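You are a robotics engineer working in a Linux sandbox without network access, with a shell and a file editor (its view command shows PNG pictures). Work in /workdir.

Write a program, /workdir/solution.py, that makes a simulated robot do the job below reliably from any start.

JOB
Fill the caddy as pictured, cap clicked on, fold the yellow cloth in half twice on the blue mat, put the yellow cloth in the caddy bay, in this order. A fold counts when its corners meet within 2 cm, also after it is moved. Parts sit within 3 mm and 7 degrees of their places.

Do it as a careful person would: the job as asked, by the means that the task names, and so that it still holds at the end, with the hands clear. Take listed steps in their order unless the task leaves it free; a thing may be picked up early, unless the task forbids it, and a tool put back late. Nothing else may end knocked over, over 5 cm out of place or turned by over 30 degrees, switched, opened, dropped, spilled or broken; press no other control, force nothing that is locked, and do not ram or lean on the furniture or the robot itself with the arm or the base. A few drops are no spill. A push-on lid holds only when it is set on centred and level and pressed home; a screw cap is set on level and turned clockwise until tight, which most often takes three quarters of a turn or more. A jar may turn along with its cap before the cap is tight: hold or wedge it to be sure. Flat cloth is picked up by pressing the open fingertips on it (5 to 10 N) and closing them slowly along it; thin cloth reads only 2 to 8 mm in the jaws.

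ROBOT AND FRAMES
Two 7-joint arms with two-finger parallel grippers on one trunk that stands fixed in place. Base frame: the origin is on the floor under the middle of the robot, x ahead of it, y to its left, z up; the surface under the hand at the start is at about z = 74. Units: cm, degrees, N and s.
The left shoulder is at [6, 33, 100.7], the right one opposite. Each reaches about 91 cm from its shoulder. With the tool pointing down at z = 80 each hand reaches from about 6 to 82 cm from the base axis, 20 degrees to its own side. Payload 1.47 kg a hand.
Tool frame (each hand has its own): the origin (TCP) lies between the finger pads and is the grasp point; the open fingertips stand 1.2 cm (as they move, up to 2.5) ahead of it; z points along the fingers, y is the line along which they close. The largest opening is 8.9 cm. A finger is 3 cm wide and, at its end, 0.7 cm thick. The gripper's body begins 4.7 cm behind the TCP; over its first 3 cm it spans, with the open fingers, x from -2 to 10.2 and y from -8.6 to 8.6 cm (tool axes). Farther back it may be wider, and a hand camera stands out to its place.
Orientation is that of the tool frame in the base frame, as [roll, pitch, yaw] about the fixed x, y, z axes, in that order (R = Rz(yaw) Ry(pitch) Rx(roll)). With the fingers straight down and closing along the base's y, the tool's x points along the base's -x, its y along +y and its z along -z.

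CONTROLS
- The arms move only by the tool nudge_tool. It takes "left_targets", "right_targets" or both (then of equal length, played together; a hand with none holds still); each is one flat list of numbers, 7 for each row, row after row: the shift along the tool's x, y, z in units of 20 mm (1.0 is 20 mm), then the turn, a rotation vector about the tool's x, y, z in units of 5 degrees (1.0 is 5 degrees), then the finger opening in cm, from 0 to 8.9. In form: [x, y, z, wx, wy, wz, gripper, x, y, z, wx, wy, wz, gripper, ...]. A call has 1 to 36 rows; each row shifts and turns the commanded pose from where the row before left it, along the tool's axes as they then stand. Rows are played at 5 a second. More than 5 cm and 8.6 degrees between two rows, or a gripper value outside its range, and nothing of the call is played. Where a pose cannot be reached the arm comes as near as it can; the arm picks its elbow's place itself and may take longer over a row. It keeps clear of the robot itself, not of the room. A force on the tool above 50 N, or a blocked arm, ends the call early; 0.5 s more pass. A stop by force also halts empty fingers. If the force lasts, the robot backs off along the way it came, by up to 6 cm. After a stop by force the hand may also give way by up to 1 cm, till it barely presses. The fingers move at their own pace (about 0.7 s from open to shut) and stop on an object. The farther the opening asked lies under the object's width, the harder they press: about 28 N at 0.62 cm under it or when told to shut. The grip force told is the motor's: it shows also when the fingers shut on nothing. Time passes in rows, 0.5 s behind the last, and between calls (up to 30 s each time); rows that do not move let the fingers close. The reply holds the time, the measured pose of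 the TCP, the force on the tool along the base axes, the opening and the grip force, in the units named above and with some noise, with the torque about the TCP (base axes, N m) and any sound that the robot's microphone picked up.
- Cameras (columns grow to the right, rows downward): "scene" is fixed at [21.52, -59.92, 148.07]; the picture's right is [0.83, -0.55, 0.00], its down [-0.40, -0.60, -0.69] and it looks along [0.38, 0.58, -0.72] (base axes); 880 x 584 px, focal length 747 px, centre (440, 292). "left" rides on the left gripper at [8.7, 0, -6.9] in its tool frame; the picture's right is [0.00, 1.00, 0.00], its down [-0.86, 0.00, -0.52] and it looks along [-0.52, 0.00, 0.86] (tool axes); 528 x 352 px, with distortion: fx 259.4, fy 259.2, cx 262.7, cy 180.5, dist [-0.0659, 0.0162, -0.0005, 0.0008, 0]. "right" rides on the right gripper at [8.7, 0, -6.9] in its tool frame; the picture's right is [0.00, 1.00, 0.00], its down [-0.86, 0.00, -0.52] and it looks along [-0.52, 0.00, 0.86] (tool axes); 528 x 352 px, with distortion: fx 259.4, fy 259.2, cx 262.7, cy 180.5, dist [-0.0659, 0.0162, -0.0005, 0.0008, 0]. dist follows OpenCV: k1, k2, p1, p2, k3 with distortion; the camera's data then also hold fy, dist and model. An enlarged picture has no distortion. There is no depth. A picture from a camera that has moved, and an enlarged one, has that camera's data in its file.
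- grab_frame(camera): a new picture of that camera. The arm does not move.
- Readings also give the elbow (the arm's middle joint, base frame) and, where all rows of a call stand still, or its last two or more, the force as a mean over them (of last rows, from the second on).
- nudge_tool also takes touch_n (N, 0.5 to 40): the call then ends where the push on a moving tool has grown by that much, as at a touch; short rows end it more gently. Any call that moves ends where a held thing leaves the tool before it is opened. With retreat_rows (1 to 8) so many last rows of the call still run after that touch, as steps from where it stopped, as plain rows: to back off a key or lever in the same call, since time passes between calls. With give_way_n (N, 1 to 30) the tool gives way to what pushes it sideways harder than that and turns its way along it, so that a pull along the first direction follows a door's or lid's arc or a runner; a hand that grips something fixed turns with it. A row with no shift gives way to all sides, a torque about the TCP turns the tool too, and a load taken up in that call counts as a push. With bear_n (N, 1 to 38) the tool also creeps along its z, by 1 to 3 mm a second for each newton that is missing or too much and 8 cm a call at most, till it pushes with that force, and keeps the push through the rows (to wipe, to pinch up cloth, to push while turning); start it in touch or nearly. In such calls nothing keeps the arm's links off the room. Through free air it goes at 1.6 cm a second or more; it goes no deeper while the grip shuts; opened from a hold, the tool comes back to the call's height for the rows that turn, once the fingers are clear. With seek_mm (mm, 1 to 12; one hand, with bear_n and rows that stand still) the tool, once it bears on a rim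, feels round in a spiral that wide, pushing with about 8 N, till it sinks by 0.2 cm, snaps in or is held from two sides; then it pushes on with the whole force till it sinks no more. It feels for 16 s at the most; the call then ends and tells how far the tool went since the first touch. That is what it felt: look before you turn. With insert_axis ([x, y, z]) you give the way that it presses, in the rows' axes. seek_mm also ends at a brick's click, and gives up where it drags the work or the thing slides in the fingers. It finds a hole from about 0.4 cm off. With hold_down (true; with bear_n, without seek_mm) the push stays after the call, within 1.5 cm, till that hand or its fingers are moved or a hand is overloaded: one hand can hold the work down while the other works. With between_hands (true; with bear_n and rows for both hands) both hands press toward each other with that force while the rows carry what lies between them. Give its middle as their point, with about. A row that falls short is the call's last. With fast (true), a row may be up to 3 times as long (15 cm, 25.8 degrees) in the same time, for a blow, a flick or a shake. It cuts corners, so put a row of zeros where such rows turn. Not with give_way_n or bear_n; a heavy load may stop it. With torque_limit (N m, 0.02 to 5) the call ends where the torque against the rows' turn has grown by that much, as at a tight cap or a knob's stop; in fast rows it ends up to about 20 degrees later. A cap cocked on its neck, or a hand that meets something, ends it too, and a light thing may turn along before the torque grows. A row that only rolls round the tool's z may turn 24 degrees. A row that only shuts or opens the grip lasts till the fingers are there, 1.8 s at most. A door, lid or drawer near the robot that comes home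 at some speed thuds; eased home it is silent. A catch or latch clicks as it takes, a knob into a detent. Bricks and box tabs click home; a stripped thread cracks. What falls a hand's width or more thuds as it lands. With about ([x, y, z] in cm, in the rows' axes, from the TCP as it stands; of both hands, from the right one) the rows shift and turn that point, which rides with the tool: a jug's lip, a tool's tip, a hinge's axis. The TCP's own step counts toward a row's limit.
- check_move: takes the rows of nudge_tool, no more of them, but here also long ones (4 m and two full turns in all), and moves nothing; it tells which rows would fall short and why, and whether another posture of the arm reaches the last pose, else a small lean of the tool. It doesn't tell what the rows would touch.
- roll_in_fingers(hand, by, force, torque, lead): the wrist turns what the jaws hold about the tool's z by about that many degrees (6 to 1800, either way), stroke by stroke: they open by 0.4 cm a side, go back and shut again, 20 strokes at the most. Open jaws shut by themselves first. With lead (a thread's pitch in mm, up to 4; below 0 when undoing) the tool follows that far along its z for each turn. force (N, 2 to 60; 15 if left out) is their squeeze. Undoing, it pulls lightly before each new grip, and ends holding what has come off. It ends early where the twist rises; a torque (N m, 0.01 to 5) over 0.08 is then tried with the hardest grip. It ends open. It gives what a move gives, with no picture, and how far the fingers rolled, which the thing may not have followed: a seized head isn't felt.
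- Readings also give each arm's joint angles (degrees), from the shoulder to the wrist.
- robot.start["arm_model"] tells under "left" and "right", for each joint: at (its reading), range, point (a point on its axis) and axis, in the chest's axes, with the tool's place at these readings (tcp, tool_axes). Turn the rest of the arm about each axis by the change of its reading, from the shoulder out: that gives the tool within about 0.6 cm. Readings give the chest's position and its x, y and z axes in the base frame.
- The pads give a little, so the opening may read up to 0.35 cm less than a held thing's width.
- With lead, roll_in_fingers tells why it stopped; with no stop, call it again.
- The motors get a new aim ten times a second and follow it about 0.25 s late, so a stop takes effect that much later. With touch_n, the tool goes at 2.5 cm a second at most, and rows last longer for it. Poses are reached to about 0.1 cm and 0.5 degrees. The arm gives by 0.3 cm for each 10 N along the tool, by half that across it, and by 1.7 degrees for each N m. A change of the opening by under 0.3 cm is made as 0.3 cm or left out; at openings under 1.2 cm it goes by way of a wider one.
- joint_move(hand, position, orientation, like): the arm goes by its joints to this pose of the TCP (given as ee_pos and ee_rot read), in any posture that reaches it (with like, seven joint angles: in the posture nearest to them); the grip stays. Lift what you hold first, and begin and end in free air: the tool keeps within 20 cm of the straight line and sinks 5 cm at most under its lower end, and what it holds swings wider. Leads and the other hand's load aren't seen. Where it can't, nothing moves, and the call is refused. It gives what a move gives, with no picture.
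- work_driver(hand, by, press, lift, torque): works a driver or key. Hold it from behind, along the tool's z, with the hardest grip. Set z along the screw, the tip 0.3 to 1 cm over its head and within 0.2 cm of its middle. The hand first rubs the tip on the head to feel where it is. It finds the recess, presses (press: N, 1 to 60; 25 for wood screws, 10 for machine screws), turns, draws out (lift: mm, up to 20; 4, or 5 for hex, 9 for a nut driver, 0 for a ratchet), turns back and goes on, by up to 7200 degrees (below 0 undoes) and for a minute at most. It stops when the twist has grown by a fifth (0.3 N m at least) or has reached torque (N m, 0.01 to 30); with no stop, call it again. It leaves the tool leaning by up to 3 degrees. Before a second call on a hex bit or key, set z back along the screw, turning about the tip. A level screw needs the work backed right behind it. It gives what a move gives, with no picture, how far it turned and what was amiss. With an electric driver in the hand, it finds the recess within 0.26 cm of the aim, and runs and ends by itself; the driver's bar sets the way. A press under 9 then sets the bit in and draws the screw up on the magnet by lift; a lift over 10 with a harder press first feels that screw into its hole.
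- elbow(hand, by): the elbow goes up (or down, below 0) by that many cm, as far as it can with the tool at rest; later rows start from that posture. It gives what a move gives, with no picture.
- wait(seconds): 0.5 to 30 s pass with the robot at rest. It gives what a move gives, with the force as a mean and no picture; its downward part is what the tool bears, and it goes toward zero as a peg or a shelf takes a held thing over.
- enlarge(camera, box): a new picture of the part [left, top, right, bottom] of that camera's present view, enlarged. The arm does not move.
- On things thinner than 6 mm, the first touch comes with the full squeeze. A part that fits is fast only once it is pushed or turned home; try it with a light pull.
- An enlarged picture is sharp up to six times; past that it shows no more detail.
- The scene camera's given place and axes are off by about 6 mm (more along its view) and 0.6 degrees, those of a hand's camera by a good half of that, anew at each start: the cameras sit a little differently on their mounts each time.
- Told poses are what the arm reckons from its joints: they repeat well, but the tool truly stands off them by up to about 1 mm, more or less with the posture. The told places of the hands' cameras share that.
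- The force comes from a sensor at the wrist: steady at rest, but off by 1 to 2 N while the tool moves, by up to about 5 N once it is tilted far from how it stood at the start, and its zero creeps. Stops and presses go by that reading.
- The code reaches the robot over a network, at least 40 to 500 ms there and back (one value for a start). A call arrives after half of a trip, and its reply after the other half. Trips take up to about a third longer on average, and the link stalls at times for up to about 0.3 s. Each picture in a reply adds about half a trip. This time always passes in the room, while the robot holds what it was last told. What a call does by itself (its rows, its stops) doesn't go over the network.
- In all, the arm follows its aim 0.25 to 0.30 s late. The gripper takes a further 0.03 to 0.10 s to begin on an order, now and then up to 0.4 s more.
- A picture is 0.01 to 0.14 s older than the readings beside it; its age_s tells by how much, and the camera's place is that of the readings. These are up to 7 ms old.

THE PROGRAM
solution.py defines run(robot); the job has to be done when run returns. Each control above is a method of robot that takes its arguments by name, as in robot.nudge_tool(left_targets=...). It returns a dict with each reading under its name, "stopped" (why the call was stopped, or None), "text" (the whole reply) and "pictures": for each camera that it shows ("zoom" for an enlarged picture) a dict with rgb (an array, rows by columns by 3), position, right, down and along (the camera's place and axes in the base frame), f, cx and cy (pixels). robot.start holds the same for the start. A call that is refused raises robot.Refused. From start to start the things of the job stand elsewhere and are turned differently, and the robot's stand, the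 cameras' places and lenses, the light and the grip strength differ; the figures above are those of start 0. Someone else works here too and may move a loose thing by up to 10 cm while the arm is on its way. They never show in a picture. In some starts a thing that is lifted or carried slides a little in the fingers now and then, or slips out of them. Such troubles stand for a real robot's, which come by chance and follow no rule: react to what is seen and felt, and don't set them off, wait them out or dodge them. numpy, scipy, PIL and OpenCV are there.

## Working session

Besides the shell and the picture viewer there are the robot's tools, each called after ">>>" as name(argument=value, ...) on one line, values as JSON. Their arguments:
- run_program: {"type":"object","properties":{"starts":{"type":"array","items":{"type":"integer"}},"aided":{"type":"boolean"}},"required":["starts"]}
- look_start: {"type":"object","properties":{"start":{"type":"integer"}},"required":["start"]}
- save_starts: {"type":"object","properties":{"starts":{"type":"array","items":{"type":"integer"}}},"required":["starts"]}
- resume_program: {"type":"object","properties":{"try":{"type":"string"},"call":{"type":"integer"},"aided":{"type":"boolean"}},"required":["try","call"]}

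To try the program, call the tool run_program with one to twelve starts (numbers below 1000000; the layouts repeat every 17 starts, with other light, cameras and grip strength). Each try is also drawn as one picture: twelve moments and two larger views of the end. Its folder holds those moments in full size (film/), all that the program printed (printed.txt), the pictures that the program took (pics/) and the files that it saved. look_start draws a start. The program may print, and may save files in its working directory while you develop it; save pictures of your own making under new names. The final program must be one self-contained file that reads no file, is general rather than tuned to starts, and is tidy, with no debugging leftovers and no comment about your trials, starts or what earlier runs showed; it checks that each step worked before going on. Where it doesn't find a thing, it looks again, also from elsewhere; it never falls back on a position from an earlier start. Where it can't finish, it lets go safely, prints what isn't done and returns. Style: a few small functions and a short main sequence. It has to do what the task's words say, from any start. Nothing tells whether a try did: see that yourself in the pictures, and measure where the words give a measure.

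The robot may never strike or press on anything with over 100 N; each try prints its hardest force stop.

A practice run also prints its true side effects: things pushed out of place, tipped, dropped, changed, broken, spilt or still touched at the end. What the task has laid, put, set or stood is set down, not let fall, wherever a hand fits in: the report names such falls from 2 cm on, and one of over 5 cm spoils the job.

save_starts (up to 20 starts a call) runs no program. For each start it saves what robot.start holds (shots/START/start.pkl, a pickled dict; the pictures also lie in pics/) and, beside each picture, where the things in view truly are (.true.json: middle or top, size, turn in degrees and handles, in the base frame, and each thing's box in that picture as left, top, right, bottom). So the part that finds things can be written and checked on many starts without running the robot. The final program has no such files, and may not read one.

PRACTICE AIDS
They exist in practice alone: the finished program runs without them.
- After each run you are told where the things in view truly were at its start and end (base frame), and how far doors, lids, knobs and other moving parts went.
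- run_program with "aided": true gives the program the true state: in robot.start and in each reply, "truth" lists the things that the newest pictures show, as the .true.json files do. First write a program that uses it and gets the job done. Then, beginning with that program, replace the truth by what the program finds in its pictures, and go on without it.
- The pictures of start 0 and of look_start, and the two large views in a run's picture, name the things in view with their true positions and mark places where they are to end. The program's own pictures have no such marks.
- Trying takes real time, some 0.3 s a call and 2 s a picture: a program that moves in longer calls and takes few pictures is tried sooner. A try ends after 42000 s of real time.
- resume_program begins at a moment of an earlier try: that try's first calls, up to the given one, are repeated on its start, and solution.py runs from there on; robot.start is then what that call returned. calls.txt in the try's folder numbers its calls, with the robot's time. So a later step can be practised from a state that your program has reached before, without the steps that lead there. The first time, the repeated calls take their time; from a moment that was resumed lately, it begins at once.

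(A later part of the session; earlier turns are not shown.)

```bash
cd /workdir; cat src/c_fill.py src/z_main.py
```

```text
# ---------------------------------------------------------------- filling the caddy

Grasp = namedtuple("Grasp", "score point yaw lean opening")


class Bench:
    """What is known of the things on the table."""

    VIEWS = ((-3, -24, 0), (6, -30, 25), (-7, -28, -50), (-5, -12, 60), (8, -12, 0), (-6, -42, 20), (-4, 5, 0))

    def __init__(self, arms):
        self.arms, self.loose, self.seated = arms, {}, []
        shots = [Shot(arms.robot.start["pictures"][hand], np.zeros(6)) for hand in HANDS]
        for hand in HANDS:
            arms.unwind(hand, PARK[hand], 0)
        self.mat = self._find_mat(shots)
        self.cloth = self.mat + (0, 25)
        self._find_caddy()
        self.edge = find_edge(arms.look_at("right", self.mat - (13, 12), 32), self.mat)

    def _find_mat(self, shots):
        for xy in ((58, 15), (45, 15), (68, 10)):
            if find_mat(shots) is None:
                shots.append(self.arms.look_at("left", np.array(xy)))
        self.arms.park("left")
        if find_mat(shots) is None:
            raise Stuck("the mat was not found")
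        return find_mat(shots)

    def _view(self, x, y, yaw):
        return self.arms.look_at("right", np.array([self.mat[0] + x, y]), yaw=yaw)

    def _find_caddy(self):
        """Finds the caddy, the parts around it and, from three sides of it, how the right camera truly sits and sees white."""
        for views in (self.VIEWS[:3], self.VIEWS[3:], self.VIEWS):
            wide = [self._view(*view) for view in views]
            rough = match_caddy(wide, (self.mat[0], -20), 28, np.arange(-180, 180, 3.0))
            middle = on_caddy([0, 4, RIM_TOP], rough)[:2]
            near = [self.arms.look_at("right", middle, 32, yaw) for yaw in (-70, 15, 100)]
            rough = match_caddy(near, rough, 12, rough[2] + np.arange(-30, 31, 2.0))
            values, share = fit_caddy(wide + near, rough, np.zeros(6))
            print("CAL", values, share)
            if share > 0.55:
                self.arms.mount["right"], self.caddy = values[5:], values[:5]
                white = np.median([shot.colour(on_caddy(grid((0, BAY), 6, 1, FLOOR), self.caddy)) for shot in near], (0, 1, 2))
                for shot in wide + near:
                    shot.cast = self.arms.cast["right"] = white / white.mean()
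                for part in (*SOCKETED, CAP):
                    self.note(part, [match_part([shot], part, self.places(self.caddy, 42), UP) for shot in wide + near])
                return
        raise Stuck("the caddy was not found")

    def note(self, part, sightings):
        """Keeps the best of these sightings of the part; False if none is good enough."""
        best = best_of(sightings)
        print("  note", part.name, np.array([s.score for s in sightings]), best.foot, best.axis, truth(self.arms, part.name))
        if best.score > LIKELY:
            self.loose[part.name] = best
        return best.score > LIKELY

    def follow(self, shot):
        """Keeps up with the caddy, which someone may have moved; False if the picture doesn't show it."""
        caddy = follow_caddy(shot, self.caddy)
        self.caddy = self.caddy if caddy is None else caddy
        return caddy is not None

    def places(self, near, half, step=0.3):
        """Places around this one where a loose part may be: not at the leaflet, the phones or a filled socket."""
        feet = grid(near, half, step, TABLE).reshape(-1, 3)
        x, y = (feet[:, :2] - self.mat).T
        feet[(abs(x) < MAT_HALF[0]) & (abs(y) < MAT_HALF[1]), 2] = MAT_TOP
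        feet[(abs(seen_from(self.caddy, feet)) < RIM).all(1), 2] = FLOOR
        free = (x > -21.5) & ((x < 19) | (y < -23)) & ((x < RACK[0]) | (y > RACK[1]))
        for part in self.seated:
            free &= length(feet - socket_of(part, self.caddy)) > part.radius + 1
        return feet[free]

    def survey(self, wanted, first):
        """Looks over the table from one place after another till the wanted part is surely seen."""
        sightings = []
        for view in np.roll(self.VIEWS, -first, 0):
            shot = self._view(*view)
            self.follow(shot)
            places = self.places(self.caddy, 42)
            found = {part.name: match_part([shot], part, places, UP) for part in (*SOCKETED, CAP) if part not in self.seated}
            self.loose.update({name: sighting for name, sighting in found.items() if sighting.score > SURE})
            sightings.append(found[wanted.name])
            if sightings[-1].score <= SURE:
                sightings.append(find_lying([shot], wanted, places))
            if best_of(sightings).score > SURE:
                break
        if not self.note(wanted, sightings):
            raise Stuck(f"the {wanted.name} was not found")

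    def obstacles(self, *but):
        """Points on what stands about, carried on downward, since the hand comes from above."""
        tops = list(on_caddy(CADDY_POINTS[CADDY_POINTS[:, 2] == RIM_TOP], self.caddy))
        for part in (*SOCKETED, CAP):
            if part not in but and (part in self.seated or part.name in self.loose):
                _, foot, axis = (0, seat_of(part, self.caddy), UP) if part in self.seated else self.loose[part.name]
                tops += [foot + axis * height + at(n * part.radius, (axis[2] == 0) * part.radius)
                         for n in heading(np.arange(0, 360, 30)) for height in (1, part.height / 2, part.height)]
        tops += [at(self.mat + (20 + 0.35 * z, y), TABLE + z) for y in range(-24, 25, 2) for z in range(2, 27, 2)]
        tops += [at(self.mat + RACK + step * way, TABLE + 6) for step in range(20) for way in (AHEAD, -LEFT)]
        tops = np.concatenate([np.array(tops) - UP * drop for drop in (0, 1.5, 3, 4.5, 6)])
        return tops[tops[:, 2] > TABLE]

    def free_spots(self, part, points):
        """Places to set the part down, each with a small score for room and nearness; the cap can't be seen on the blue mat."""
        spots = self.places(self.mat + (8, -26), 21, 3.5)
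        return [(min(length(points - spot).min(), 10) / 20 - length(spot - SHOULDER["right"]) / 200, spot)
                for spot in spots if spot[2] <= (TABLE if part is CAP else MAT_TOP) and length(points - spot).min() > 4]


def seat_of(part, caddy):
    """Where the part's foot belongs."""
    return socket_of(part, caddy) + UP * (8.3 if part is CAP else 0)


def clearance(points, position, axes, opening):
    """The least distance from the hand to the points; below 0, how deep one of them lies in it."""
    local = (points - position) @ axes
    local[:, 1] = abs(local[:, 1])
    pad, tip = opening / 2, fingertip(opening)
    boxes = np.array([[(-1.5, pad - 0.3, tip - 1.5), (1.5, pad + 0.8, tip)],
                      [(-1.5, pad - 0.3, tip - 3.8), (1.5, pad + 1.5, tip - 1.5)],
                      [(-1.9, -9, -4.7), (1.9, pad + 3.6, tip - 3.8)],
                      [(-2.2, -9, -9), (10.5, max(pad + 4.2, 6.5), -4.7)],
                      [(-7, -9, -30), (11, 7, -9)]])
    gaps = np.maximum(boxes[:, :1] - local, local - boxes[:, 1:])
    return (length(np.maximum(gaps, 0)) + np.minimum(gaps.max(-1), 0)).min()


def tilted(yaw, tilt):
    return tool_axes(yaw, heading(yaw) * tilt)


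def rate_grasp(points, point, yaw, tilt, opening):
    """The right hand's grasp with a score: above 0 if it is in reach and has room, the higher the easier it is."""
    outward = angle(point - SHOULDER["right"])
    turn, lean, axes = wrap(yaw - outward), heading(yaw) * tilt, tilted(yaw, tilt)
    wrist = point - WRIST_BACK * axes[:, 2] - SHOULDER["right"]
    usable = abs(turn) < 155 and length(wrist[:2]) > 20 and reaches("right", at(point, CARRY), lean)
    room = min(clearance(points, point, axes, opening), 1.2) if usable else -9
    awkward = abs(turn - 30) / 600 + abs(tilt) / 120
    return Grasp(room - abs(room) * awkward, point, outward + turn, lean, opening)


def roomiest_grasp(points, point, tilt, opening):
    return best_of(rate_grasp(points, point, yaw, tilt, opening) for yaw in range(0, 360, 10))


def plan_grasps(bench, part):
    """How to hold the standing part where it is and in its seat; tilt and height are the same for both."""
    foot, seat = bench.loose[part.name].foot, seat_of(part, bench.caddy)
    around, beside = bench.obstacles(part), bench.obstacles(part, SPRAY if part is CAP else part)
    for room in (WIDE, SNUG):
        plans = [(roomiest_grasp(around, foot + UP * hold, tilt, 2 * part.radius + room),
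                  roomiest_grasp(beside, seat + UP * hold, tilt, 2 * part.radius + SNUG), hold)
                 for hold in part.holds for tilt in range(0, 46, 5)]
        pick, place, hold = max(plans, key=lambda plan: min(plan[0].score, plan[1].score) - plan[2] / 30)
        print("PLAN", part.name, pick, place, hold)
        if pick.score > (0 if room == WIDE else -0.4) and place.score > -0.7:
            return pick, place, hold
    raise Stuck(f"there is no room for the hand at the {part.name}")


def look_down(arms, xy, yaw, z=TABLE + 15):
    """A slanting picture of what is under the right hand's fingers."""
    lean = lean_to_reach("right", at(xy, z))
    arms.go("right", dict(p=at(xy - lean * 0.12, z), yaw=yaw, lean=lean, grip=OPEN))
    return arms.look("right")


def locate(bench, part):
    """Looks at the loose part closely from two sides; False if it isn't there."""
    _, foot, axis = bench.loose[part.name]
    middle = foot + axis * part.height / 2
    outward = angle(middle - SHOULDER["right"])
    shots = [look_down(bench.arms, middle[:2], outward + turn) for turn in (-45, 45)]
    found = bench.note(part, [match_part(shots, part, bench.places(middle, 2.4), UP), find_lying(shots, part, bench.places(middle, 7))])
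    if found and part is CAP:
        tell_cap_ends(bench, shots[1])
    return found


def tell_cap_ends(bench, shot):
    """Looks at the cap's upper or far end: if that is dark, it is the open one, the cap's foot."""
    score, foot, axis = bench.loose[CAP.name]
    middle, half = foot + axis * CAP.height / 2, CAP.height / 2
    if axis[2] == 0:
        axis = axis * np.sign(axis @ (middle - SHOULDER["right"]))
        shot = look_down(bench.arms, middle[:2], angle(axis))
    facing = part_frames(shot, middle[None], axis[None])[0, 0]
    end, side = shot.colour(middle + np.array([axis * half + UP * 0.3, facing * CAP.radius])).sum(1)
    print("ENDS", end, side, axis)
    axis = -axis if end < 0.65 * side else axis
    bench.loose[CAP.name] = Sighting(score, middle - axis * half, axis)


def holds(arms, part):
    return abs(arms.width("right") - 2 * part.radius + 0.25) < 0.5


def over(grasp, z):
    return dict(p=at(grasp.point, z), yaw=grasp.yaw, lean=grasp.lean)


def let_go(arms, opening):
    arms.go("right", dict(z=arms.position("right")[2] + 0.05), dict(grip=opening), {}, arms.above("right", CARRY), step=3)


def take(arms, part, grasp):
    """Comes down on the part from above, grips it and lifts it."""
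    arms.go("right", dict(over(grasp, TABLE + 16), grip=grasp.opening), dict(z=max(grasp.point[2] + 3, TABLE + part.height + 3.5)))
    if not arms.go("right", dict(p=grasp.point), step=1.5, touch_n=4):
        raise Upset("the hand met something")
    arms.go("right", dict(p=grasp.point), dict(grip=2 * part.radius - 1))
    print("  held", arms.width("right"), arms.position("right") - grasp.point, arms.force("right"))
    if not holds(arms, part):
        raise Upset("the part is not in the fingers")
    arms.go("right", dict(z=CARRY), step=3)


def set_down(arms, grasp):
    """Brings the hand over the grasp's place, lowers the part till it bears and lets it go."""
    arms.go("right", dict(z=CARRY), over(grasp, CARRY), dict(z=grasp.point[2] + 2.5), step=3)
    arms.go("right", dict(z=grasp.point[2] - 0.6), step=0.6, touch_n=3)
    print("  set down", arms.position("right") - grasp.point, arms.width("right"))
    let_go(arms, grasp.opening)


def grasp_lying(points, part, foot, axis, tilts=range(0, 41, 10), ways=(1, -1)):
    """The best grasp across the lying part, with the fingertips close over what it lies on."""
    grasps = []
    for way, tilt, share in product(ways, tilts, (0.55, 0.75, 0.35) if part.height > 5 else (0.6,)):
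        axes = tilted(angle(axis * way), tilt)
        tip = foot + axis * max(part.height * share, 1.8) + UP * (0.25 + 1.5 * abs(axes[2, 0]) - part.radius)
        grasps.append(rate_grasp(points, tip - axes[:, 2] * fingertip(2 * part.radius), angle(axis * way), tilt, 2 * part.radius + 1))
    return best_of(grasps)


def plan_pick_up(points, part, foot, axis):
    """A grasp of the fallen part, and by how much the hand can then tilt it toward upright."""
    if axis[2] < 0:
        tip = foot + UP * (max(part.height / 2, 1.8) - part.height)
        return best_of(rate_grasp(points, tip + at(heading(yaw) * (part.radius - 1), 0) - tilted(yaw, 60)[:, 2] * fingertip(2 * part.radius),
                                  yaw, 60, 2 * part.radius + 1) for yaw in range(0, 360, 10)), -90
    raising = grasp_lying(points, part, foot, axis, [-30], [1])
    return (raising, 90) if raising.score > 0.1 else (grasp_lying(points, part, foot, axis), 0)


def turn_over(bench, part):
    """Sets a fallen part down a quarter turn nearer to upright or, if there is no room for that, where there is."""
    points, (_, foot, axis) = bench.obstacles(part), bench.loose[part.name]
    pick, turn = plan_pick_up(points, part, foot, axis)
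    if pick.score <= 0 and turn == 0:
        return roll_out(bench, part)
    tilt, plans = pick.lean @ heading(pick.yaw) + turn, [(0, None)]
    for (bonus, spot), yaw in product(bench.free_spots(part, points), range(0, 360, 20)):
        swing = tilted(yaw, tilt) @ tool_axes(pick.yaw, pick.lean).T
        new_foot = spot if turn > 0 else spot + UP * part.radius - swing @ axis * part.height / 2
        place = rate_grasp(points, new_foot + swing @ (pick.point - foot), yaw, tilt, pick.opening)
        score = min(pick.score, place.score)
        if score > 0 and turn <= 0:
            score = min(place.score, grasp_lying(points, part, new_foot, swing @ axis, [-30], [1]).score - 0.3)
        if score > 0:
            plans.append((1 + score + bonus, place))
    place = max(plans, key=lambda plan: plan[0])[1]
    print("STAND", part.name, turn, pick, place)
    if place is None:
        raise Stuck(f"the fallen {part.name} can't be stood up")
    take(bench.arms, part, pick)
    set_down(bench.arms, place)
    bench.arms.unwind("right", PARK["right"], 0)


def roll_out(bench, part):
    """Rolls a lying part that is too close to something toward its freer side, under the shut fingertips."""
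    arms, points, (_, foot, axis) = bench.arms, bench.obstacles(part), bench.loose[part.name]
    aside = max((np.cross(UP, axis * way) for way in (1, -1)), key=lambda side: grasp_lying(points, part, foot + 2 * side, axis).score)
    tip = foot + UP * part.radius + aside * max(1.7 - part.radius, 0)
    press = best_of(rate_grasp(points, tip + axis * part.height * share - tilted(yaw, tilt)[:, 2] * fingertip(0), yaw, tilt, 0)
                    for yaw, tilt, share in product(angle(aside) + np.array([0, 180]), (0, 10, 20), (0.5, 0.3, 0.7)))
    print("ROLL", part.name, aside, press)
    if press.score < -0.3:
        raise Stuck(f"the fallen {part.name} is out of reach")
    arms.go("right", dict(over(press, TABLE + 16), grip=0), dict(z=press.point[2] + 2))
    arms.go("right", dict(z=press.point[2] - 0.6), step=0.5, touch_n=2)
    arms.go("right", dict(p=arms.position("right") + aside * 1.6 * part.radius - UP * 0.1), step=0.5)
    arms.rise("right")


def lower_into_seat(bench, part, grasp, hold):
    """Brings the held part over its seat and down; True if it went in."""
    arms = bench.arms
    for back in (0, 10, 0, 16):
        seat = seat_of(part, bench.caddy)
        lookout = seat[:2] + unit(bench.caddy[:2] - seat[:2]) * back
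        arms.go("right", dict(z=CARRY), dict(over(grasp, CARRY), xy=lookout), step=3)
        seen = bench.follow(arms.look("right"))
        print("OVER", seen, bench.caddy, truth(arms, "white caddy"), truth(arms, part.name), arms.position("right"))
        if not holds(arms, part):
            raise Upset("the part is not in the fingers")
        if not seen or length(seat_of(part, bench.caddy) - seat) > 1:
            continue
        goal = seat_of(part, bench.caddy) + UP * hold
        arms.go("right", dict(xy=goal[:2]), dict(p=goal + UP * 3.6), step=3)
        arms.go("right", dict(p=goal - UP * 0.6), step=0.6, touch_n=6)
        print("  down", arms.position("right") - goal, arms.force("right"), arms.reply["stopped"] is not None)
        if arms.position("right")[2] > goal[2] + 0.6:
            arms.go("right", {}, {}, bear_n=8, seek_mm=4, insert_axis=[float(v) for v in -tool_axes(grasp.yaw, grasp.lean)[2]])
            print("  seek", arms.position("right") - goal, arms.reply["stopped"], arms.reply["time"])
        if arms.position("right")[2] < goal[2] + (0.6 if part is CAP else 1.2):
            return True
    return False


def push_till_click(arms, force):
    for _ in range(2):
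        if not arms.clicked and arms.force("right")[2] < 0.8 * force:
            arms.go("right", dict(z=arms.state("right")[2] - 0.05 * force), step=0.25, touch_n=force)
            print("  press", arms.position("right"), arms.force("right"), arms.clicked, truth(arms, "cap"))


def press_cap(bench):
    """Pushes the cap home with the shut fingertips on its top."""
    arms, top = bench.arms, seat_of(CAP, bench.caddy) + UP * CAP.height
    points = bench.obstacles(CAP, SPRAY)
    grasp = best_of(roomiest_grasp(points, top + UP * 2.4, tilt, 0) for tilt in range(0, 46, 5))
    axes = tool_axes(grasp.yaw, grasp.lean)
    point = top - axes[:, 2] * fingertip(0) + axes[:, 0] * 1.3 * (length(grasp.lean) > 0)
    arms.go("right", dict(over(grasp, CARRY + 1), xy=point[:2], grip=0.6), dict(z=point[2] + 2))
    arms.go("right", dict(z=point[2] - 0.5), step=0.6, touch_n=4)
    push_till_click(arms, 40)
    arms.rise("right")


def is_seated(bench, part):
    """Whether a slanting look from one side or another shows the part upright in its seat."""
    outward = angle(seat_of(part, bench.caddy) - SHOULDER["right"])
    for turn in (70, -70, 0, 140):
        shot = look_down(bench.arms, seat_of(part, bench.caddy)[:2] + heading(outward + turn) * 3, outward + turn, CARRY + 1)
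        bench.follow(shot)
        seat = seat_of(part, bench.caddy)
        score, foot, _ = match_part([shot], part, grid(seat, 1.2, 0.3, seat[2]), UP, hidden=0 if part is CAP else 2.2)
        print("SEATED", part.name, round(score, 2), foot - seat, seat, truth(bench.arms, part.name), bench.arms.reply["time"])
        if score > LIKELY - 0.1 and length(foot - seat) < 0.8:
            return True
    return False


def carry_to_seat(bench, part):
    """Takes the standing part to its seat, or, if it won't go in, back to where it stood."""
    arms = bench.arms
    pick, place, hold = plan_grasps(bench, part)
    try:
        take(arms, part, pick)
        if lower_into_seat(bench, part, place, hold):
            if part is CAP:
                push_till_click(arms, 28)
            return let_go(arms, place.opening)
    except Upset:
        if not holds(arms, part):
            raise
    set_down(arms, pick)


def recover(arms, part):
    """After an upset: lowers what the right hand still holds till it bears, lets go and straightens the arm."""
    if holds(arms, part):
        arms.go("right", dict(z=TABLE + 1), step=1.5, touch_n=3)
    let_go(arms, max(2 * part.radius + 1, arms.grip["right"]))
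    arms.unwind("right", PARK["right"], 0)


def put_in_caddy(bench, part):
    bench.arms.clicked = False
    for attempt in range(10):
        try:
            bench.survey(part, attempt)
            if not locate(bench, part):
                continue
            if bench.loose[part.name].axis[2] < 1:
                turn_over(bench, part)
                continue
            carry_to_seat(bench, part)
        except Upset as upset:
            print("UPSET", upset, bench.arms.position("right"), truth(bench.arms, part.name))
            recover(bench.arms, part)
        if is_seated(bench, part):
            return bench.seated.append(part)
    raise Stuck(f"the {part.name} is not in its place")


def fill_caddy(bench):
    for part in (*SOCKETED, CAP):
        put_in_caddy(bench, part)
    for _ in range(2):
        if not bench.arms.clicked:
            press_cap(bench)
    if not bench.arms.clicked:
        raise Stuck("the cap did not click on")


# ---------------------------------------------------------------- the job

def clear_hands(arms):
    """Lowers whatever a hand still holds till it bears, lets go and parks both hands."""
    for hand in HANDS:
        if arms.width(hand) > arms.grip[hand] + 1.4 * LAYER:
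            arms.go(hand, dict(z=TABLE + 3), step=1.5, touch_n=3)
            arms.go(hand, dict(grip=min(arms.width(hand) + 2, OPEN)), {})
    arms.park_all_but()


def run(robot):
    arms = Arms(robot)
    undone = ["filling the caddy", "folding the cloth twice and laying it in the bay"]
    try:
        bench = Bench(arms)
        for step in (fill_caddy, fold_and_stow):
            step(bench)
            undone.pop(0)
    except (Stuck, Upset, robot.Refused) as trouble:
        print(f"Not done: {'; '.join(undone)} ({trouble})")
    try:
        clear_hands(arms)
    except (Upset, robot.Refused) as trouble:
        print(f"The hands may not be clear ({trouble})")
```

```bash
cd /workdir; cat src/d_cloth.py
```

```text
# ---------------------------------------------------------------- handling cloth

SIDE, LAYER = 29.5, 0.13
OVERHANG, BITE = 1.9, 0.5
Pinch = namedtuple("Pinch", "spot yaw lean")


def see_cloth(bench, z=MAT_TOP + 0.1, distance=46):
    """The cloth's outline, from a picture that has all of it; looks elsewhere if it isn't where it was left."""
    arms = bench.arms
    for elsewhere in ((0, 18), (0, -8), (-5, -25), (5, 28), (8, -30), (-8, 0), (0, 18)):
        hand = "left" if bench.cloth[1] > work_place(bench)[1] + 21 else "right"
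        arms.park_all_but(hand)
        cloth = Cloth(arms.look_at(hand, bench.cloth, distance), bench.cloth, z)
        print("  SEE", cloth.middle, "area %.0f w %.2f d %.2f full %.3f turn %.1f" % (cloth.area, cloth.width, cloth.depth, cloth.fullness, cloth.turn), own(arms), arms.reply["time"], time.strftime("%H:%M"), "#%d" % NPIC[0])
        whole = length(cloth.middle - bench.cloth) < max(0.46 * distance - max(cloth.depth, cloth.width) / 2, 3)
        bench.cloth = cloth.middle if cloth.area > 20 else bench.mat + elsewhere
        if cloth.area > 80 and whole:
            return cloth
    raise Stuck("the cloth was not found")


def is_even(bench, packet, fringe):
    """Whether the upper layers of the folded cloth, just seen, end within so much of its outline."""
    measured = packet.fringe(bench.arms.enlarge(packet.shot, grid(packet.middle, 10.5, 21, packet.z)))
    print("  fringe %.2f" % measured, own(bench.arms))
    return measured < fringe


def work_place(bench):
    """The near right corner of the square in which the cloth is spread: in reach, and clear of the caddy."""
    near = max(bench.mat[0] - 19, 32)
    x, y, z = bench.obstacles().T
    beside = (x < near + 30) & (z > TABLE + 1) & (y < bench.mat[1]) & (x < bench.mat[0] + 18)
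    room = np.where(x > near + 21, 2.5, np.where(z > TABLE + 5, 6.5, 3))
    return np.array([near, np.max(y + room, where=beside, initial=max(bench.mat[1] - 17.5, -8))])


def pinch_at(hand, spot, yaw):
    """A pinch that is in reach; it leans only along its ridge, so that both fingertips bear alike."""
    outward = angle(spot - SHOULDER[hand][:2])
    return Pinch(spot, outward + wrap(yaw - outward), lean_to_reach(hand, at(spot, MAT_TOP + 5), heading(yaw)))


def is_free(bench, hand, pinch):
    """Whether the pinch lies on the table, suits the arm and leaves the hand room."""
    axes = tool_axes(pinch.yaw, pinch.lean)
    return (pinch.spot[0] > bench.edge + 2.3 and abs(pinch.yaw - angle(pinch.spot - SHOULDER[hand][:2])) < 160
            and length(pinch.lean) < 36 and clearance(bench.obstacles(), at(pinch.spot, MAT_TOP) - 2.4 * axes[:, 2], axes, 4) > 0)


def ways_down(pinches, opening=4, height=LAYER):
    """The waypoints that set the open fingertips on the cloth; leaning ones bear with a corner."""
    ways = {}
    for hand, (spot, yaw, lean) in pinches.items():
        axes = tool_axes(yaw, lean)
        middle = spot + unit(lean) * min(length(lean) / 8, 1)
        point = at(middle, MAT_TOP + height + 0.1 + 1.5 * abs(axes[2, 0])) - axes[:, 2] * fingertip(opening - 1)
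        ways[hand] = [dict(p=point + 9 * UP, yaw=yaw, lean=lean, grip=opening), dict(p=point + 0.9 * UP), dict(p=point)]
    return ways


def press_on_cloth(arms, pinches, force=7, **fingers):
    arms.park_all_but(*pinches)
    arms.move(ways_down(pinches, **fingers))
    arms.move({hand: [{}] * 4 for hand in pinches}, bear_n=force)


def has_cloth(arms, hand):
    return arms.grip[hand] == 0 and arms.width(hand) > 1.4 * LAYER


def check_hold(arms, hands):
    if not all(has_cloth(arms, hand) for hand in hands):
        raise Upset("the cloth is not in the fingers")


def pinch_up(arms, pinches, height):
    """Pinches a ridge of cloth with each hand and lifts it."""
    press_on_cloth(arms, pinches)
    arms.move({hand: [dict(grip=0)] for hand in pinches})
    arms.move({hand: [dict(z=arms.position(hand)[2] + 1.5), {}] for hand in pinches}, step=1)
    print("  pinched", W(arms, pinches), own(arms))
    check_hold(arms, pinches)
    arms.move({hand: [arms.above(hand, arms.position(hand)[2] + height)] for hand in pinches}, step=2.5)


def release(arms, hands, shift):
    arms.move({hand: [dict(grip=2), dict(p=arms.position(hand) + at(shift, 1), grip=4), arms.above(hand, TABLE + 10)]
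               for hand in hands}, step=3)


def carry_between(arms, middle, span, stops, yaws=(90, 90), **options):
    """Takes both hands, span apart, through stops: how far ahead of the middle, how high and how turned."""
    ways = {}
    for hand, side, yaw in zip(HANDS, (0.5, -0.5), yaws):
        ways[hand] = []
        for x, z, turn in stops:
            point = placed([x, side * span, TABLE + z], np.r_[middle, turn])
            lean = lean_to_reach(hand, point, None if turn else AHEAD)
            ways[hand].append(dict(p=point - at(lean, 0) * 0.045, yaw=yaw + turn, lean=lean))
    arms.move(ways, **options)
    check_hold(arms, HANDS)


def lay_out(bench, hand):
    """Lifts the cloth that hangs from this hand clear of everything and draws it out on the mat."""
    arms, corner = bench.arms, work_place(bench)
    first, last = ((20, 28), (4, 3.5)) if hand == "left" else ((4, 16), (22, 6))
    points = at(corner + first, TABLE + 37), at(corner + last, TABLE + 4)
    arms.go(hand, arms.above(hand, TABLE + 40), *[dict(p=point, yaw=25, lean=lean_to_reach(hand, point)) for point in points], step=3.5)
    release(arms, [hand], (0, 0))
    bench.cloth = corner + (12, 14)


def let_cloth_go(bench):
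    """After a mishap: opens and clears the hands; one that holds the cloth aloft lays it out first."""
    arms = bench.arms
    keeper = next((hand for hand in HANDS if has_cloth(arms, hand) and arms.position(hand)[2] > TABLE + 8), None)
    for hand in HANDS:
        if hand != keeper:
            arms.go(hand, dict(z=arms.position(hand)[2] + 0.5), dict(grip=max(arms.grip[hand], 4)), {})
    arms.park_all_but(keeper)
    if keeper:
        lay_out(bench, keeper)


# ---------------------------------------------------------------- spreading the cloth

def drag_corner(bench, pinch):
    """Slides a corner of the heap over the mat, which draws an edge out of the heap."""
    print("DRAG", pinch, work_place(bench))
    press_on_cloth(bench.arms, {"left": pinch})
    bench.arms.go("left", dict(xy=work_place(bench) + (4, 3.5), yaw=25, lean=UPRIGHT), step=2.5, bear_n=6)
    bench.arms.rise("left")
    bench.cloth = work_place(bench) + (11, SIDE / 2)


def draw_out(bench, cloth, chance):
    """Picks the cloth up by a corner that stands well out, or else by its middle, and lays it out."""
    grips = [(length(cloth.ring[index] - cloth.middle) / 10 - abs(cloth.angles[index] - 90) / 40, *cloth.grip_at(index, way))
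             for index in cloth.corners if cloth.angles[index] < 160 for way in (1, -1)]
    grips += [(-9, cloth.middle, along) for along in (AHEAD, LEFT)]
    plans = []
    for (score, spot, along), hand, way in product(grips, HANDS, (1, -1)):
        pinch = pinch_at(hand, spot, angle(along * way))
        awkward = length(pinch.lean) / 25 + abs(pinch.yaw - 25) / 300 + max(abs(spot[1] - SHOULDER[hand][1]) - 40, 0) / 10
        plans.append((score - awkward + chance(), hand, pinch))
    for _, hand, pinch in sorted(plans, key=lambda plan: -plan[0]):
        if is_free(bench, hand, pinch):
            print("DRAW", hand, pinch)
            pinch_up(bench.arms, {hand: pinch}, 3)
            return lay_out(bench, hand)
    raise Stuck("the cloth lies out of reach")


def corner_pinch(hand, cloth, corner, way):
    """A pinch along the edge that leaves this corner or, if that is out of reach, along its other edge; and the yaw to carry it in."""
    spot, along = cloth.grip_at(corner, way)
    pinch = pinch_at(hand, spot, angle(-along if hand == "left" else along))
    spot, along = cloth.grip_at(corner, -way)
    other = pinch_at(hand, spot, pinch.yaw - 90 + (angle(along) - pinch.yaw) % 180 - 90)
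    return (other, 0) if length(pinch.lean) > max(length(other.lean), 12) else (pinch, 90)


def doubt_about_edge(cloth, first, second, facing):
    """How unlikely it is that these two corners, anticlockwise, have one whole edge of the cloth between them."""
    chord = cloth.ring[second] - cloth.ring[first]
    span, path = length(chord), (second - first) % len(cloth.ring) * cloth.STEP
    if not 16 < span < 32 or path > len(cloth.ring) * cloth.STEP / 2 + 3 or cloth.angles[[first, second]].max() > 140:
        return np.inf
    odd = np.maximum(abs(cloth.angles[[first, second]] - 95) - 10, 0).sum() / 60
    return odd + max((29 - span) / 23, 3.5 * (span - 30.3), 0) + (path - span) / 7 + 1.5 * across(unit(chord)) @ heading(facing)


def plan_spread(bench, cloth, facing, chance):
    """Pinches for both hands at the ends of an edge, best of one that faces this way, and the yaws to carry them in; or None."""
    plans = []
    for first, second in product(cloth.corners, repeat=2):
        doubt = doubt_about_edge(cloth, first, second, facing)
        if doubt < 4:
            right, left = sorted(((first, 1), (second, -1)), key=lambda end: cloth.ring[end[0]] @ (0.6, 1))
            pinches, yaws = zip(corner_pinch("left", cloth, *left), corner_pinch("right", cloth, *right))
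            plans.append((doubt + sum(length(pinch.lean) for pinch in pinches) / 25 + chance(), pinches, yaws))
    for _, pinches, yaws in sorted(plans, key=lambda plan: plan[0]):
        chord, by_hand = pinches[0].spot - pinches[1].spot, dict(zip(HANDS, pinches))
        askew = max(abs(wrap(pinch.yaw + 90 - yaw - angle(chord))) for pinch, yaw in zip(pinches, yaws))
        if length(chord) > 14.5 and askew < 75 and all(is_free(bench, *one) for one in by_hand.items()) and bench.arms.can(ways_down(by_hand)):
            print("SPREAD", facing, "doubt %.2f" % _, pinches, yaws, length(chord))
            return by_hand, yaws


def spread(bench, pinches, yaws, reach):
    """Lifts the cloth by one edge, pulls that taut and lays it out so far away from the robot."""
    arms, middle = bench.arms, work_place(bench) + (0, SIDE / 2)
    pinch_up(arms, pinches, 5)
    bench.cloth = middle + (11, 0)
    carry_between(arms, middle, min(length(pinches["left"].spot - pinches["right"].spot), 25), [(3, 31, 0)], yaws, step=3.5)
    carry_between(arms, middle, SIDE, [(3, 31, 0)], yaws, step=0.4, touch_n=1.5)
    span = arms.position("left")[1] - arms.position("right")[1] - 0.8
    print("  taut", span, own(arms))
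    carry_between(arms, middle, min(span, SIDE - 2), [(-3, 28.5, 0), (20, 13, 0), (reach, 3.8, 0)], yaws, step=2.5)
    release(arms, HANDS, AHEAD)


def is_flat(cloth):
    """Whether the cloth lies spread with its near corners out; its far edge may be turned over."""
    corners = [seen_from(np.r_[cloth.middle, cloth.turn], cloth.ring[cloth.corner(cloth.turn + way * 135)])
               - np.array([-cloth.depth, way * cloth.width]) / 2 for way in (1, -1)]
    return cloth.is_rectangle((28.6, 30.6), (24.3, 30.6), 0.935) and length(corners).max() < 1.7


def flatten(bench, dice):
    """Spreads the cloth on the mat, going by what each look shows, and tells its outline when it lies flat."""
    facing, heaped = None, 0
    for turn in range(14):
        def chance():
            return dice.normal() * (0.1 * turn + 0.05)

        cloth = see_cloth(bench)
        if is_flat(cloth):
            return cloth
        ROUNDS[0] += 1
        if ROUNDS[0] > PARAM.get("rounds", 99): raise Stuck("too many rounds")
        heaped = heaped + 1 if cloth.area < 480 else 0
        spot, along = cloth.grip_at(cloth.corner(-135), 1)
        corner = pinch_at("left", spot - 0.6 * along, angle(along))
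        try:
            if cloth.area < 240 and cloth.fullness < 0.8 and spot[1] > work_place(bench)[1] + 13 and is_free(bench, "left", corner):
                drag_corner(bench, corner)
                facing, heaped = -60, 0
                continue
            facing = facing or (90 if cloth.width < min(cloth.depth - 2, 25) else 180)
            layered = heaped > 2 or heaped and cloth.fullness > 0.9
            bench.arms.park_all_but("right")
            plan = None if layered else plan_spread(bench, cloth, facing, chance)
            if plan:
                spread(bench, *plan, 24.5 if cloth.area > 600 else 26.5)
                facing = None
            else:
                draw_out(bench, cloth, chance)
                facing, heaped = -60, 0
        except Upset as upset:
            print("UPSET", upset, W(bench.arms), own(bench.arms))
            let_cloth_go(bench)
    raise Stuck("the cloth could not be spread")


# ---------------------------------------------------------------- folding the cloth and laying it in the bay

def fold_once(bench, cloth):
    """Pinches up the middles of both side edges, so that the halves hang together, and lays them down to the left."""
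    arms, pinches = bench.arms, {}
    for hand, way in zip(HANDS, (-1, 1)):
        corner = cloth.corner(cloth.turn - way * 135)
        forward = unit(cloth.walk(corner, way * SIDE / 2) - cloth.walk(corner, way * 1))
        spot = cloth.ring[corner] + forward * (SIDE / 2 - 0.37 - 0.15 * way) + way * across(forward) * 1.5
        pinches[hand] = pinch_at(hand, spot, angle(across(forward)))
    print("FOLD1", pinches)
    arms.park("right")
    pinch_up(arms, pinches, 12.5)
    span = length(arms.position("left") - arms.position("right")) + 0.6
    middle = np.array([bench.edge + 1.8 + SIDE / 2, max(work_place(bench)[1], 0) + SIDE / 2 + 1])
    bench.cloth = middle - (0, SIDE / 4)
    carry_between(arms, middle, span, [(3, 19, turn) for turn in range(0, -91, -15)], step=2.5)
    carry_between(arms, middle, span, [(17.5, 17.5, -90), (17.5, 17, -90)], step=2)
    print("  hangs", own(arms))
    carry_between(arms, middle, span, [(16.5, 16.2, -90), (13, 15, -90)], step=1.5)
    carry_between(arms, middle, span, [(9, 12.5, -90), (4, 8, -90), (0, 3.4, -90)], step=2)
    release(arms, HANDS, 0.8 * LEFT)
    strip = see_cloth(bench)
    if not strip.is_rectangle((14, 15.3), (29.2, 30.8), 0.94):
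        raise Upset("the first fold is not even")
    return strip


def slide(bench, middle, turn, goal, spin, layers):
    """Presses on the folded cloth, which lies so turned, slides its middle to the goal and spins it there."""
    arms, back = bench.arms, unit(SHOULDER["left"][:2] - middle)
    spot = next((spot for spot in middle + np.outer([0, 1, 2], back) if reaches("left", at(spot, MAT_TOP + 5), UPRIGHT)), middle + 3 * back)
    press_on_cloth(arms, {"left": pinch_at("left", spot, turn + 90)}, 4, opening=6.5, height=layers * LAYER)
    offset = arms.state("left")[:2] - middle
    print("SLIDE", middle, turn, goal, spin, arms.state("left")[:6])
    stops = [dict(xy=placed(offset, np.r_[goal, part]), yaw=90 + turn + part) for part in (0, spin / 2, spin)]
    arms.go("left", *stops, {}, step=1, bear_n=4)
    arms.rise("left")
    bench.cloth = goal


def bring_to_edge(bench, cloth, layers, depth):
    """Slides the folded cloth till it lies square with its near end just over the table's edge; tells its pose."""
    aim = bench.edge - OVERHANG + SIDE / layers
    for _ in range(6):
        middle = cloth.middle + heading(cloth.turn) * (cloth.depth - depth) / 2
        if abs(middle[0] - aim) < 0.35 and abs(cloth.turn) < 3:
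            return np.r_[middle, cloth.turn]
        slide(bench, middle, cloth.turn, np.array([aim + 0.25 * np.sign(aim - middle[0]), middle[1]]), -cloth.turn, layers)
        cloth = see_cloth(bench, MAT_TOP + layers * 0.1, 28 + 28 / layers)
        if not cloth.is_rectangle((13.8, 16.4), (depth - 2.2, depth + 0.8), 0.87):
            break
    raise Upset("the cloth does not lie square at the table's edge")


def by_fingertip(point, yaw, lean, opening=0):
    """The waypoint that brings the lower fingertip to this point."""
    axes = tool_axes(yaw, lean)
    upward = axes[:, 1] * np.sign(axes[2, 1])
    return dict(p=point + upward * opening / 2 - axes[:, 2] * fingertip(opening), yaw=yaw, lean=lean, grip=opening)


def hang_at(hand, point, yaw, inward, tilt=0):
    """The waypoint for the shut fingertips at this point; they lean at least so far inward, and more to be in reach."""
    axis = inward if inward @ unit(point[:2] - SHOULDER[hand][:2]) > 0.5 else None
    rough = by_fingertip(point, yaw, lean_to_reach(hand, point + 2.4 * UP, axis, inward * tilt))
    return by_fingertip(point, yaw, lean_to_reach(hand, rough["p"] + (1, 0, 0), axis, inward * tilt))


def under_edge(edge, y, tilt):
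    """Waypoints that bring one finger down in front of the table and up under the cloth that hangs over its edge."""
    opening, under = 3.1 / np.sin(np.radians(tilt)), min(1.2 * np.tan(np.radians(tilt)) - 1.6, -0.55)
    stops = [(-3, 7, opening), (-3, -2.1, opening), (under, -2.1, opening), (under, -0.7, opening)]
    stops += [(-0.4, 0.6, gap) for gap in np.linspace(opening, 1.8, 5)]
    return [by_fingertip(np.array([edge + x, y, TABLE + z]), 90, AHEAD * tilt, gap) for x, z, gap in stops]


def grip_at_edge(bench, hand, y, layers):
    """Grips the cloth where it hangs over the table's edge, the hand as flat as the robot's body allows; False if it is amiss."""
    arms = bench.arms
    arms.park_all_but(hand)
    arms.rise(hand)
    arms.go(hand, by_fingertip(np.array([bench.edge + 3, y, CARRY - 2]), 90, AHEAD * 10, 6))
    tilt = next((tilt for tilt in range(45, 24, -5) if arms.can({hand: under_edge(bench.edge - 1.2, y, tilt)})), 22)
    way = under_edge(bench.edge, y, tilt)
    print("EDGE", hand, y, tilt, own(arms))
    arms.go(hand, *way[:2], step=3)
    arms.go(hand, *way[2:], {}, step=0.8)
    print("  under", arms.force(hand), own(arms))
    arms.go(hand, dict(grip=0))
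    print("  gripped", W(arms, [hand]), own(arms))
    if 1.4 * LAYER < arms.width(hand) < (layers + 1.8) * LAYER:
        arms.go(hand, dict(p=arms.position(hand) + (2, 0, 3)), step=1.5)
        print("  freed", W(arms, [hand]), own(arms))
        return True
    arms.go(hand, *way[::-1], step=1.5)
    return False


def take_over_edge(bench, cloth, layers, hand, aside):
    """Takes all layers of the folded cloth by its near end, so far right of its middle; tells the pose it lay in."""
    depth = cloth.depth
    for _ in range(3):
        pose = bring_to_edge(bench, cloth, layers, depth)
        if grip_at_edge(bench, hand, placed([-SIDE / layers, -aside], pose)[1], layers):
            return pose
        cloth = see_cloth(bench, MAT_TOP + layers * 0.1, 28 + 28 / layers)
    raise Upset("the cloth could not be taken at the table's edge")


def slip_out(arms, hand, outward):
    """Opens the hand and draws its outer finger out from under the cloth's edge."""
    point = arms.position(hand)
    arms.go(hand, *[dict(p=point + at(outward * 0.5, 0.25) * gap, grip=gap) for gap in (1.3, 1.8, 2.3)], {}, step=0.6)
    arms.go(hand, arms.above(hand, TABLE + 12), step=2.5)


def fold_again(bench, strip, slack):
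    """Takes the strip by its near end and lays that on its far end."""
    arms, hand, aside = bench.arms, "left" if bench.edge > 37 else "right", 2.5
    pose = take_over_edge(bench, strip, 2, hand, aside)
    end = pose[0] - bench.edge + BITE - 0.85
    stops = [(4.5 - end, 4, 20, 0), (0, 5, 0, 1), (7, 5, -5, 2), (end - 2, 3.3, -10, 2), (end, 2.1, -20, 2)]
    way = [hang_at(hand, placed([x, -aside, TABLE + z], pose), 90 + turns * pose[2], AHEAD, tilt) for x, z, tilt, turns in stops]
    bench.cloth = placed([SIDE / 4, 0], pose)
    arms.go(hand, *way, step=1.5)
    print("  placed", W(arms, [hand]), arms.state(hand)[:6], own(arms))
    check_hold(arms, [hand])
    slip_out(arms, hand, AHEAD)
    packet = see_cloth(bench, MAT_TOP + 0.4, 34)
    print("PACKET pose", pose, "strip", strip.depth, strip.width, "extent", seen_from(pose, packet.ring).min(0), seen_from(pose, packet.ring).max(0), own(arms))
    overshoot = -seen_from(pose, packet.ring)[:, 0].min()
    if overshoot > 0.3 + slack or not (packet.is_rectangle(*[(14, 15.6 + slack)] * 2, 0.92 - slack / 20) and is_even(bench, packet, 1.35 + slack)):
        raise Upset("the second fold is not even")
    return packet


def turn_open_side(bench, packet):
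    """Turns the twice folded cloth on the mat so that its open side faces the robot."""
    slide(bench, packet.middle, packet.turn, np.array([bench.edge + 11, packet.middle[1] + 1.5]), -90 - packet.turn, 4)
    return see_cloth(bench, MAT_TOP + 0.4, 34)


def way_into_bay(bench, aside):
    """Waypoints for the right hand, which holds the hanging packet: over the bay, down in it and back across; and the way inward."""
    bay, hanging = on_caddy([0, BAY, FLOOR], bench.caddy), SIDE / 2 - OVERHANG + BITE
    outward = angle(bay - SHOULDER["right"])
    yaw = outward + 55 + min(wrap(bench.caddy[2] + np.array([0, 90, 180]) - outward + 35), key=abs)
    inward, end = heading(yaw - 90), SIDE / 4 - hanging + 1.5
    stops = [(6.1, hanging + 14, 0), (6.1, hanging + 3, 0), (7.1, hanging + 0.5, 0), (end + 2.5, 0.6 * hanging, 12), (end, 1.6, 24)]
    return [hang_at("right", bay + at(inward * x - heading(yaw) * (aside - 0.7), z), yaw, inward, tilt) for x, z, tilt in stops], inward


def lay_in_bay(bench, packet, slack):
    """Takes the twice folded cloth by its open near side, close to its corners, and draws it down into the bay."""
    arms, aside = bench.arms, 3
    bench.follow(arms.look_at("right", bench.caddy[:2], 38))
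    y = take_over_edge(bench, packet, 4, "right", aside)[1] - aside
    arms.go("right", *[hang_at("right", np.array([bench.edge + x, y, TABLE + z]), 90, AHEAD, tilt)
                       for x, z, tilt in ((4, 7, 25), (6, 12, 10), (7, 28, 0))], step=2)
    arms.go("right", way_into_bay(bench, aside)[0][0], step=3)
    bench.cloth = on_caddy([0, BAY, FLOOR], bench.caddy)[:2]
    print("  over", W(arms, ["right"]), arms.state("right")[:6], own(arms), bench.caddy)
    check_hold(arms, ["right"])
    seen = bench.follow(arms.look("right"))
    print("  caddy", seen, bench.caddy, truth(arms, "white caddy"))
    way, inward = way_into_bay(bench, aside)
    arms.go("right", *way[:2], {}, {}, step=3)
    arms.go("right", *way[2:], step=1.5)
    print("  laid", W(arms, ["right"]), arms.state("right")[:6], own(arms))
    slip_out(arms, "right", -inward)
    packet = see_cloth(bench, FLOOR + 0.4, 34)
    bench.follow(packet.shot)
    off = seen_from(bench.caddy, packet.middle) - (0, BAY)
    print("BAY off", off, "inward", (packet.middle - on_caddy([0, BAY, FLOOR], bench.caddy)[:2]) @ np.array([inward, across(inward)]).T, own(arms))
    if abs(off).max() > 2.5 + slack or not (packet.is_rectangle(*[(13.5 - slack, 16.2 + slack)] * 2, 0.88 - slack / 20) and is_even(bench, packet, 1.6 + slack)):
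        raise Upset("the cloth does not lie folded in the bay")


def fold_and_stow(bench):
    """Folds the cloth twice and lays it in the bay; where a step turns out amiss, spreads it and begins again."""
    dice = np.random.default_rng(0)
    for attempt in range(PARAM.get("attempts", 6)):
        try:
            strip = fold_once(bench, flatten(bench, dice))
            packet = fold_again(bench, strip, 0.15 * attempt)
            return lay_in_bay(bench, turn_open_side(bench, packet), 0.15 * attempt)
        except Upset as upset:
            print("UPSET", upset, W(bench.arms), own(bench.arms))
            let_cloth_go(bench)
    raise Stuck("the cloth does not lie folded in the bay")
```

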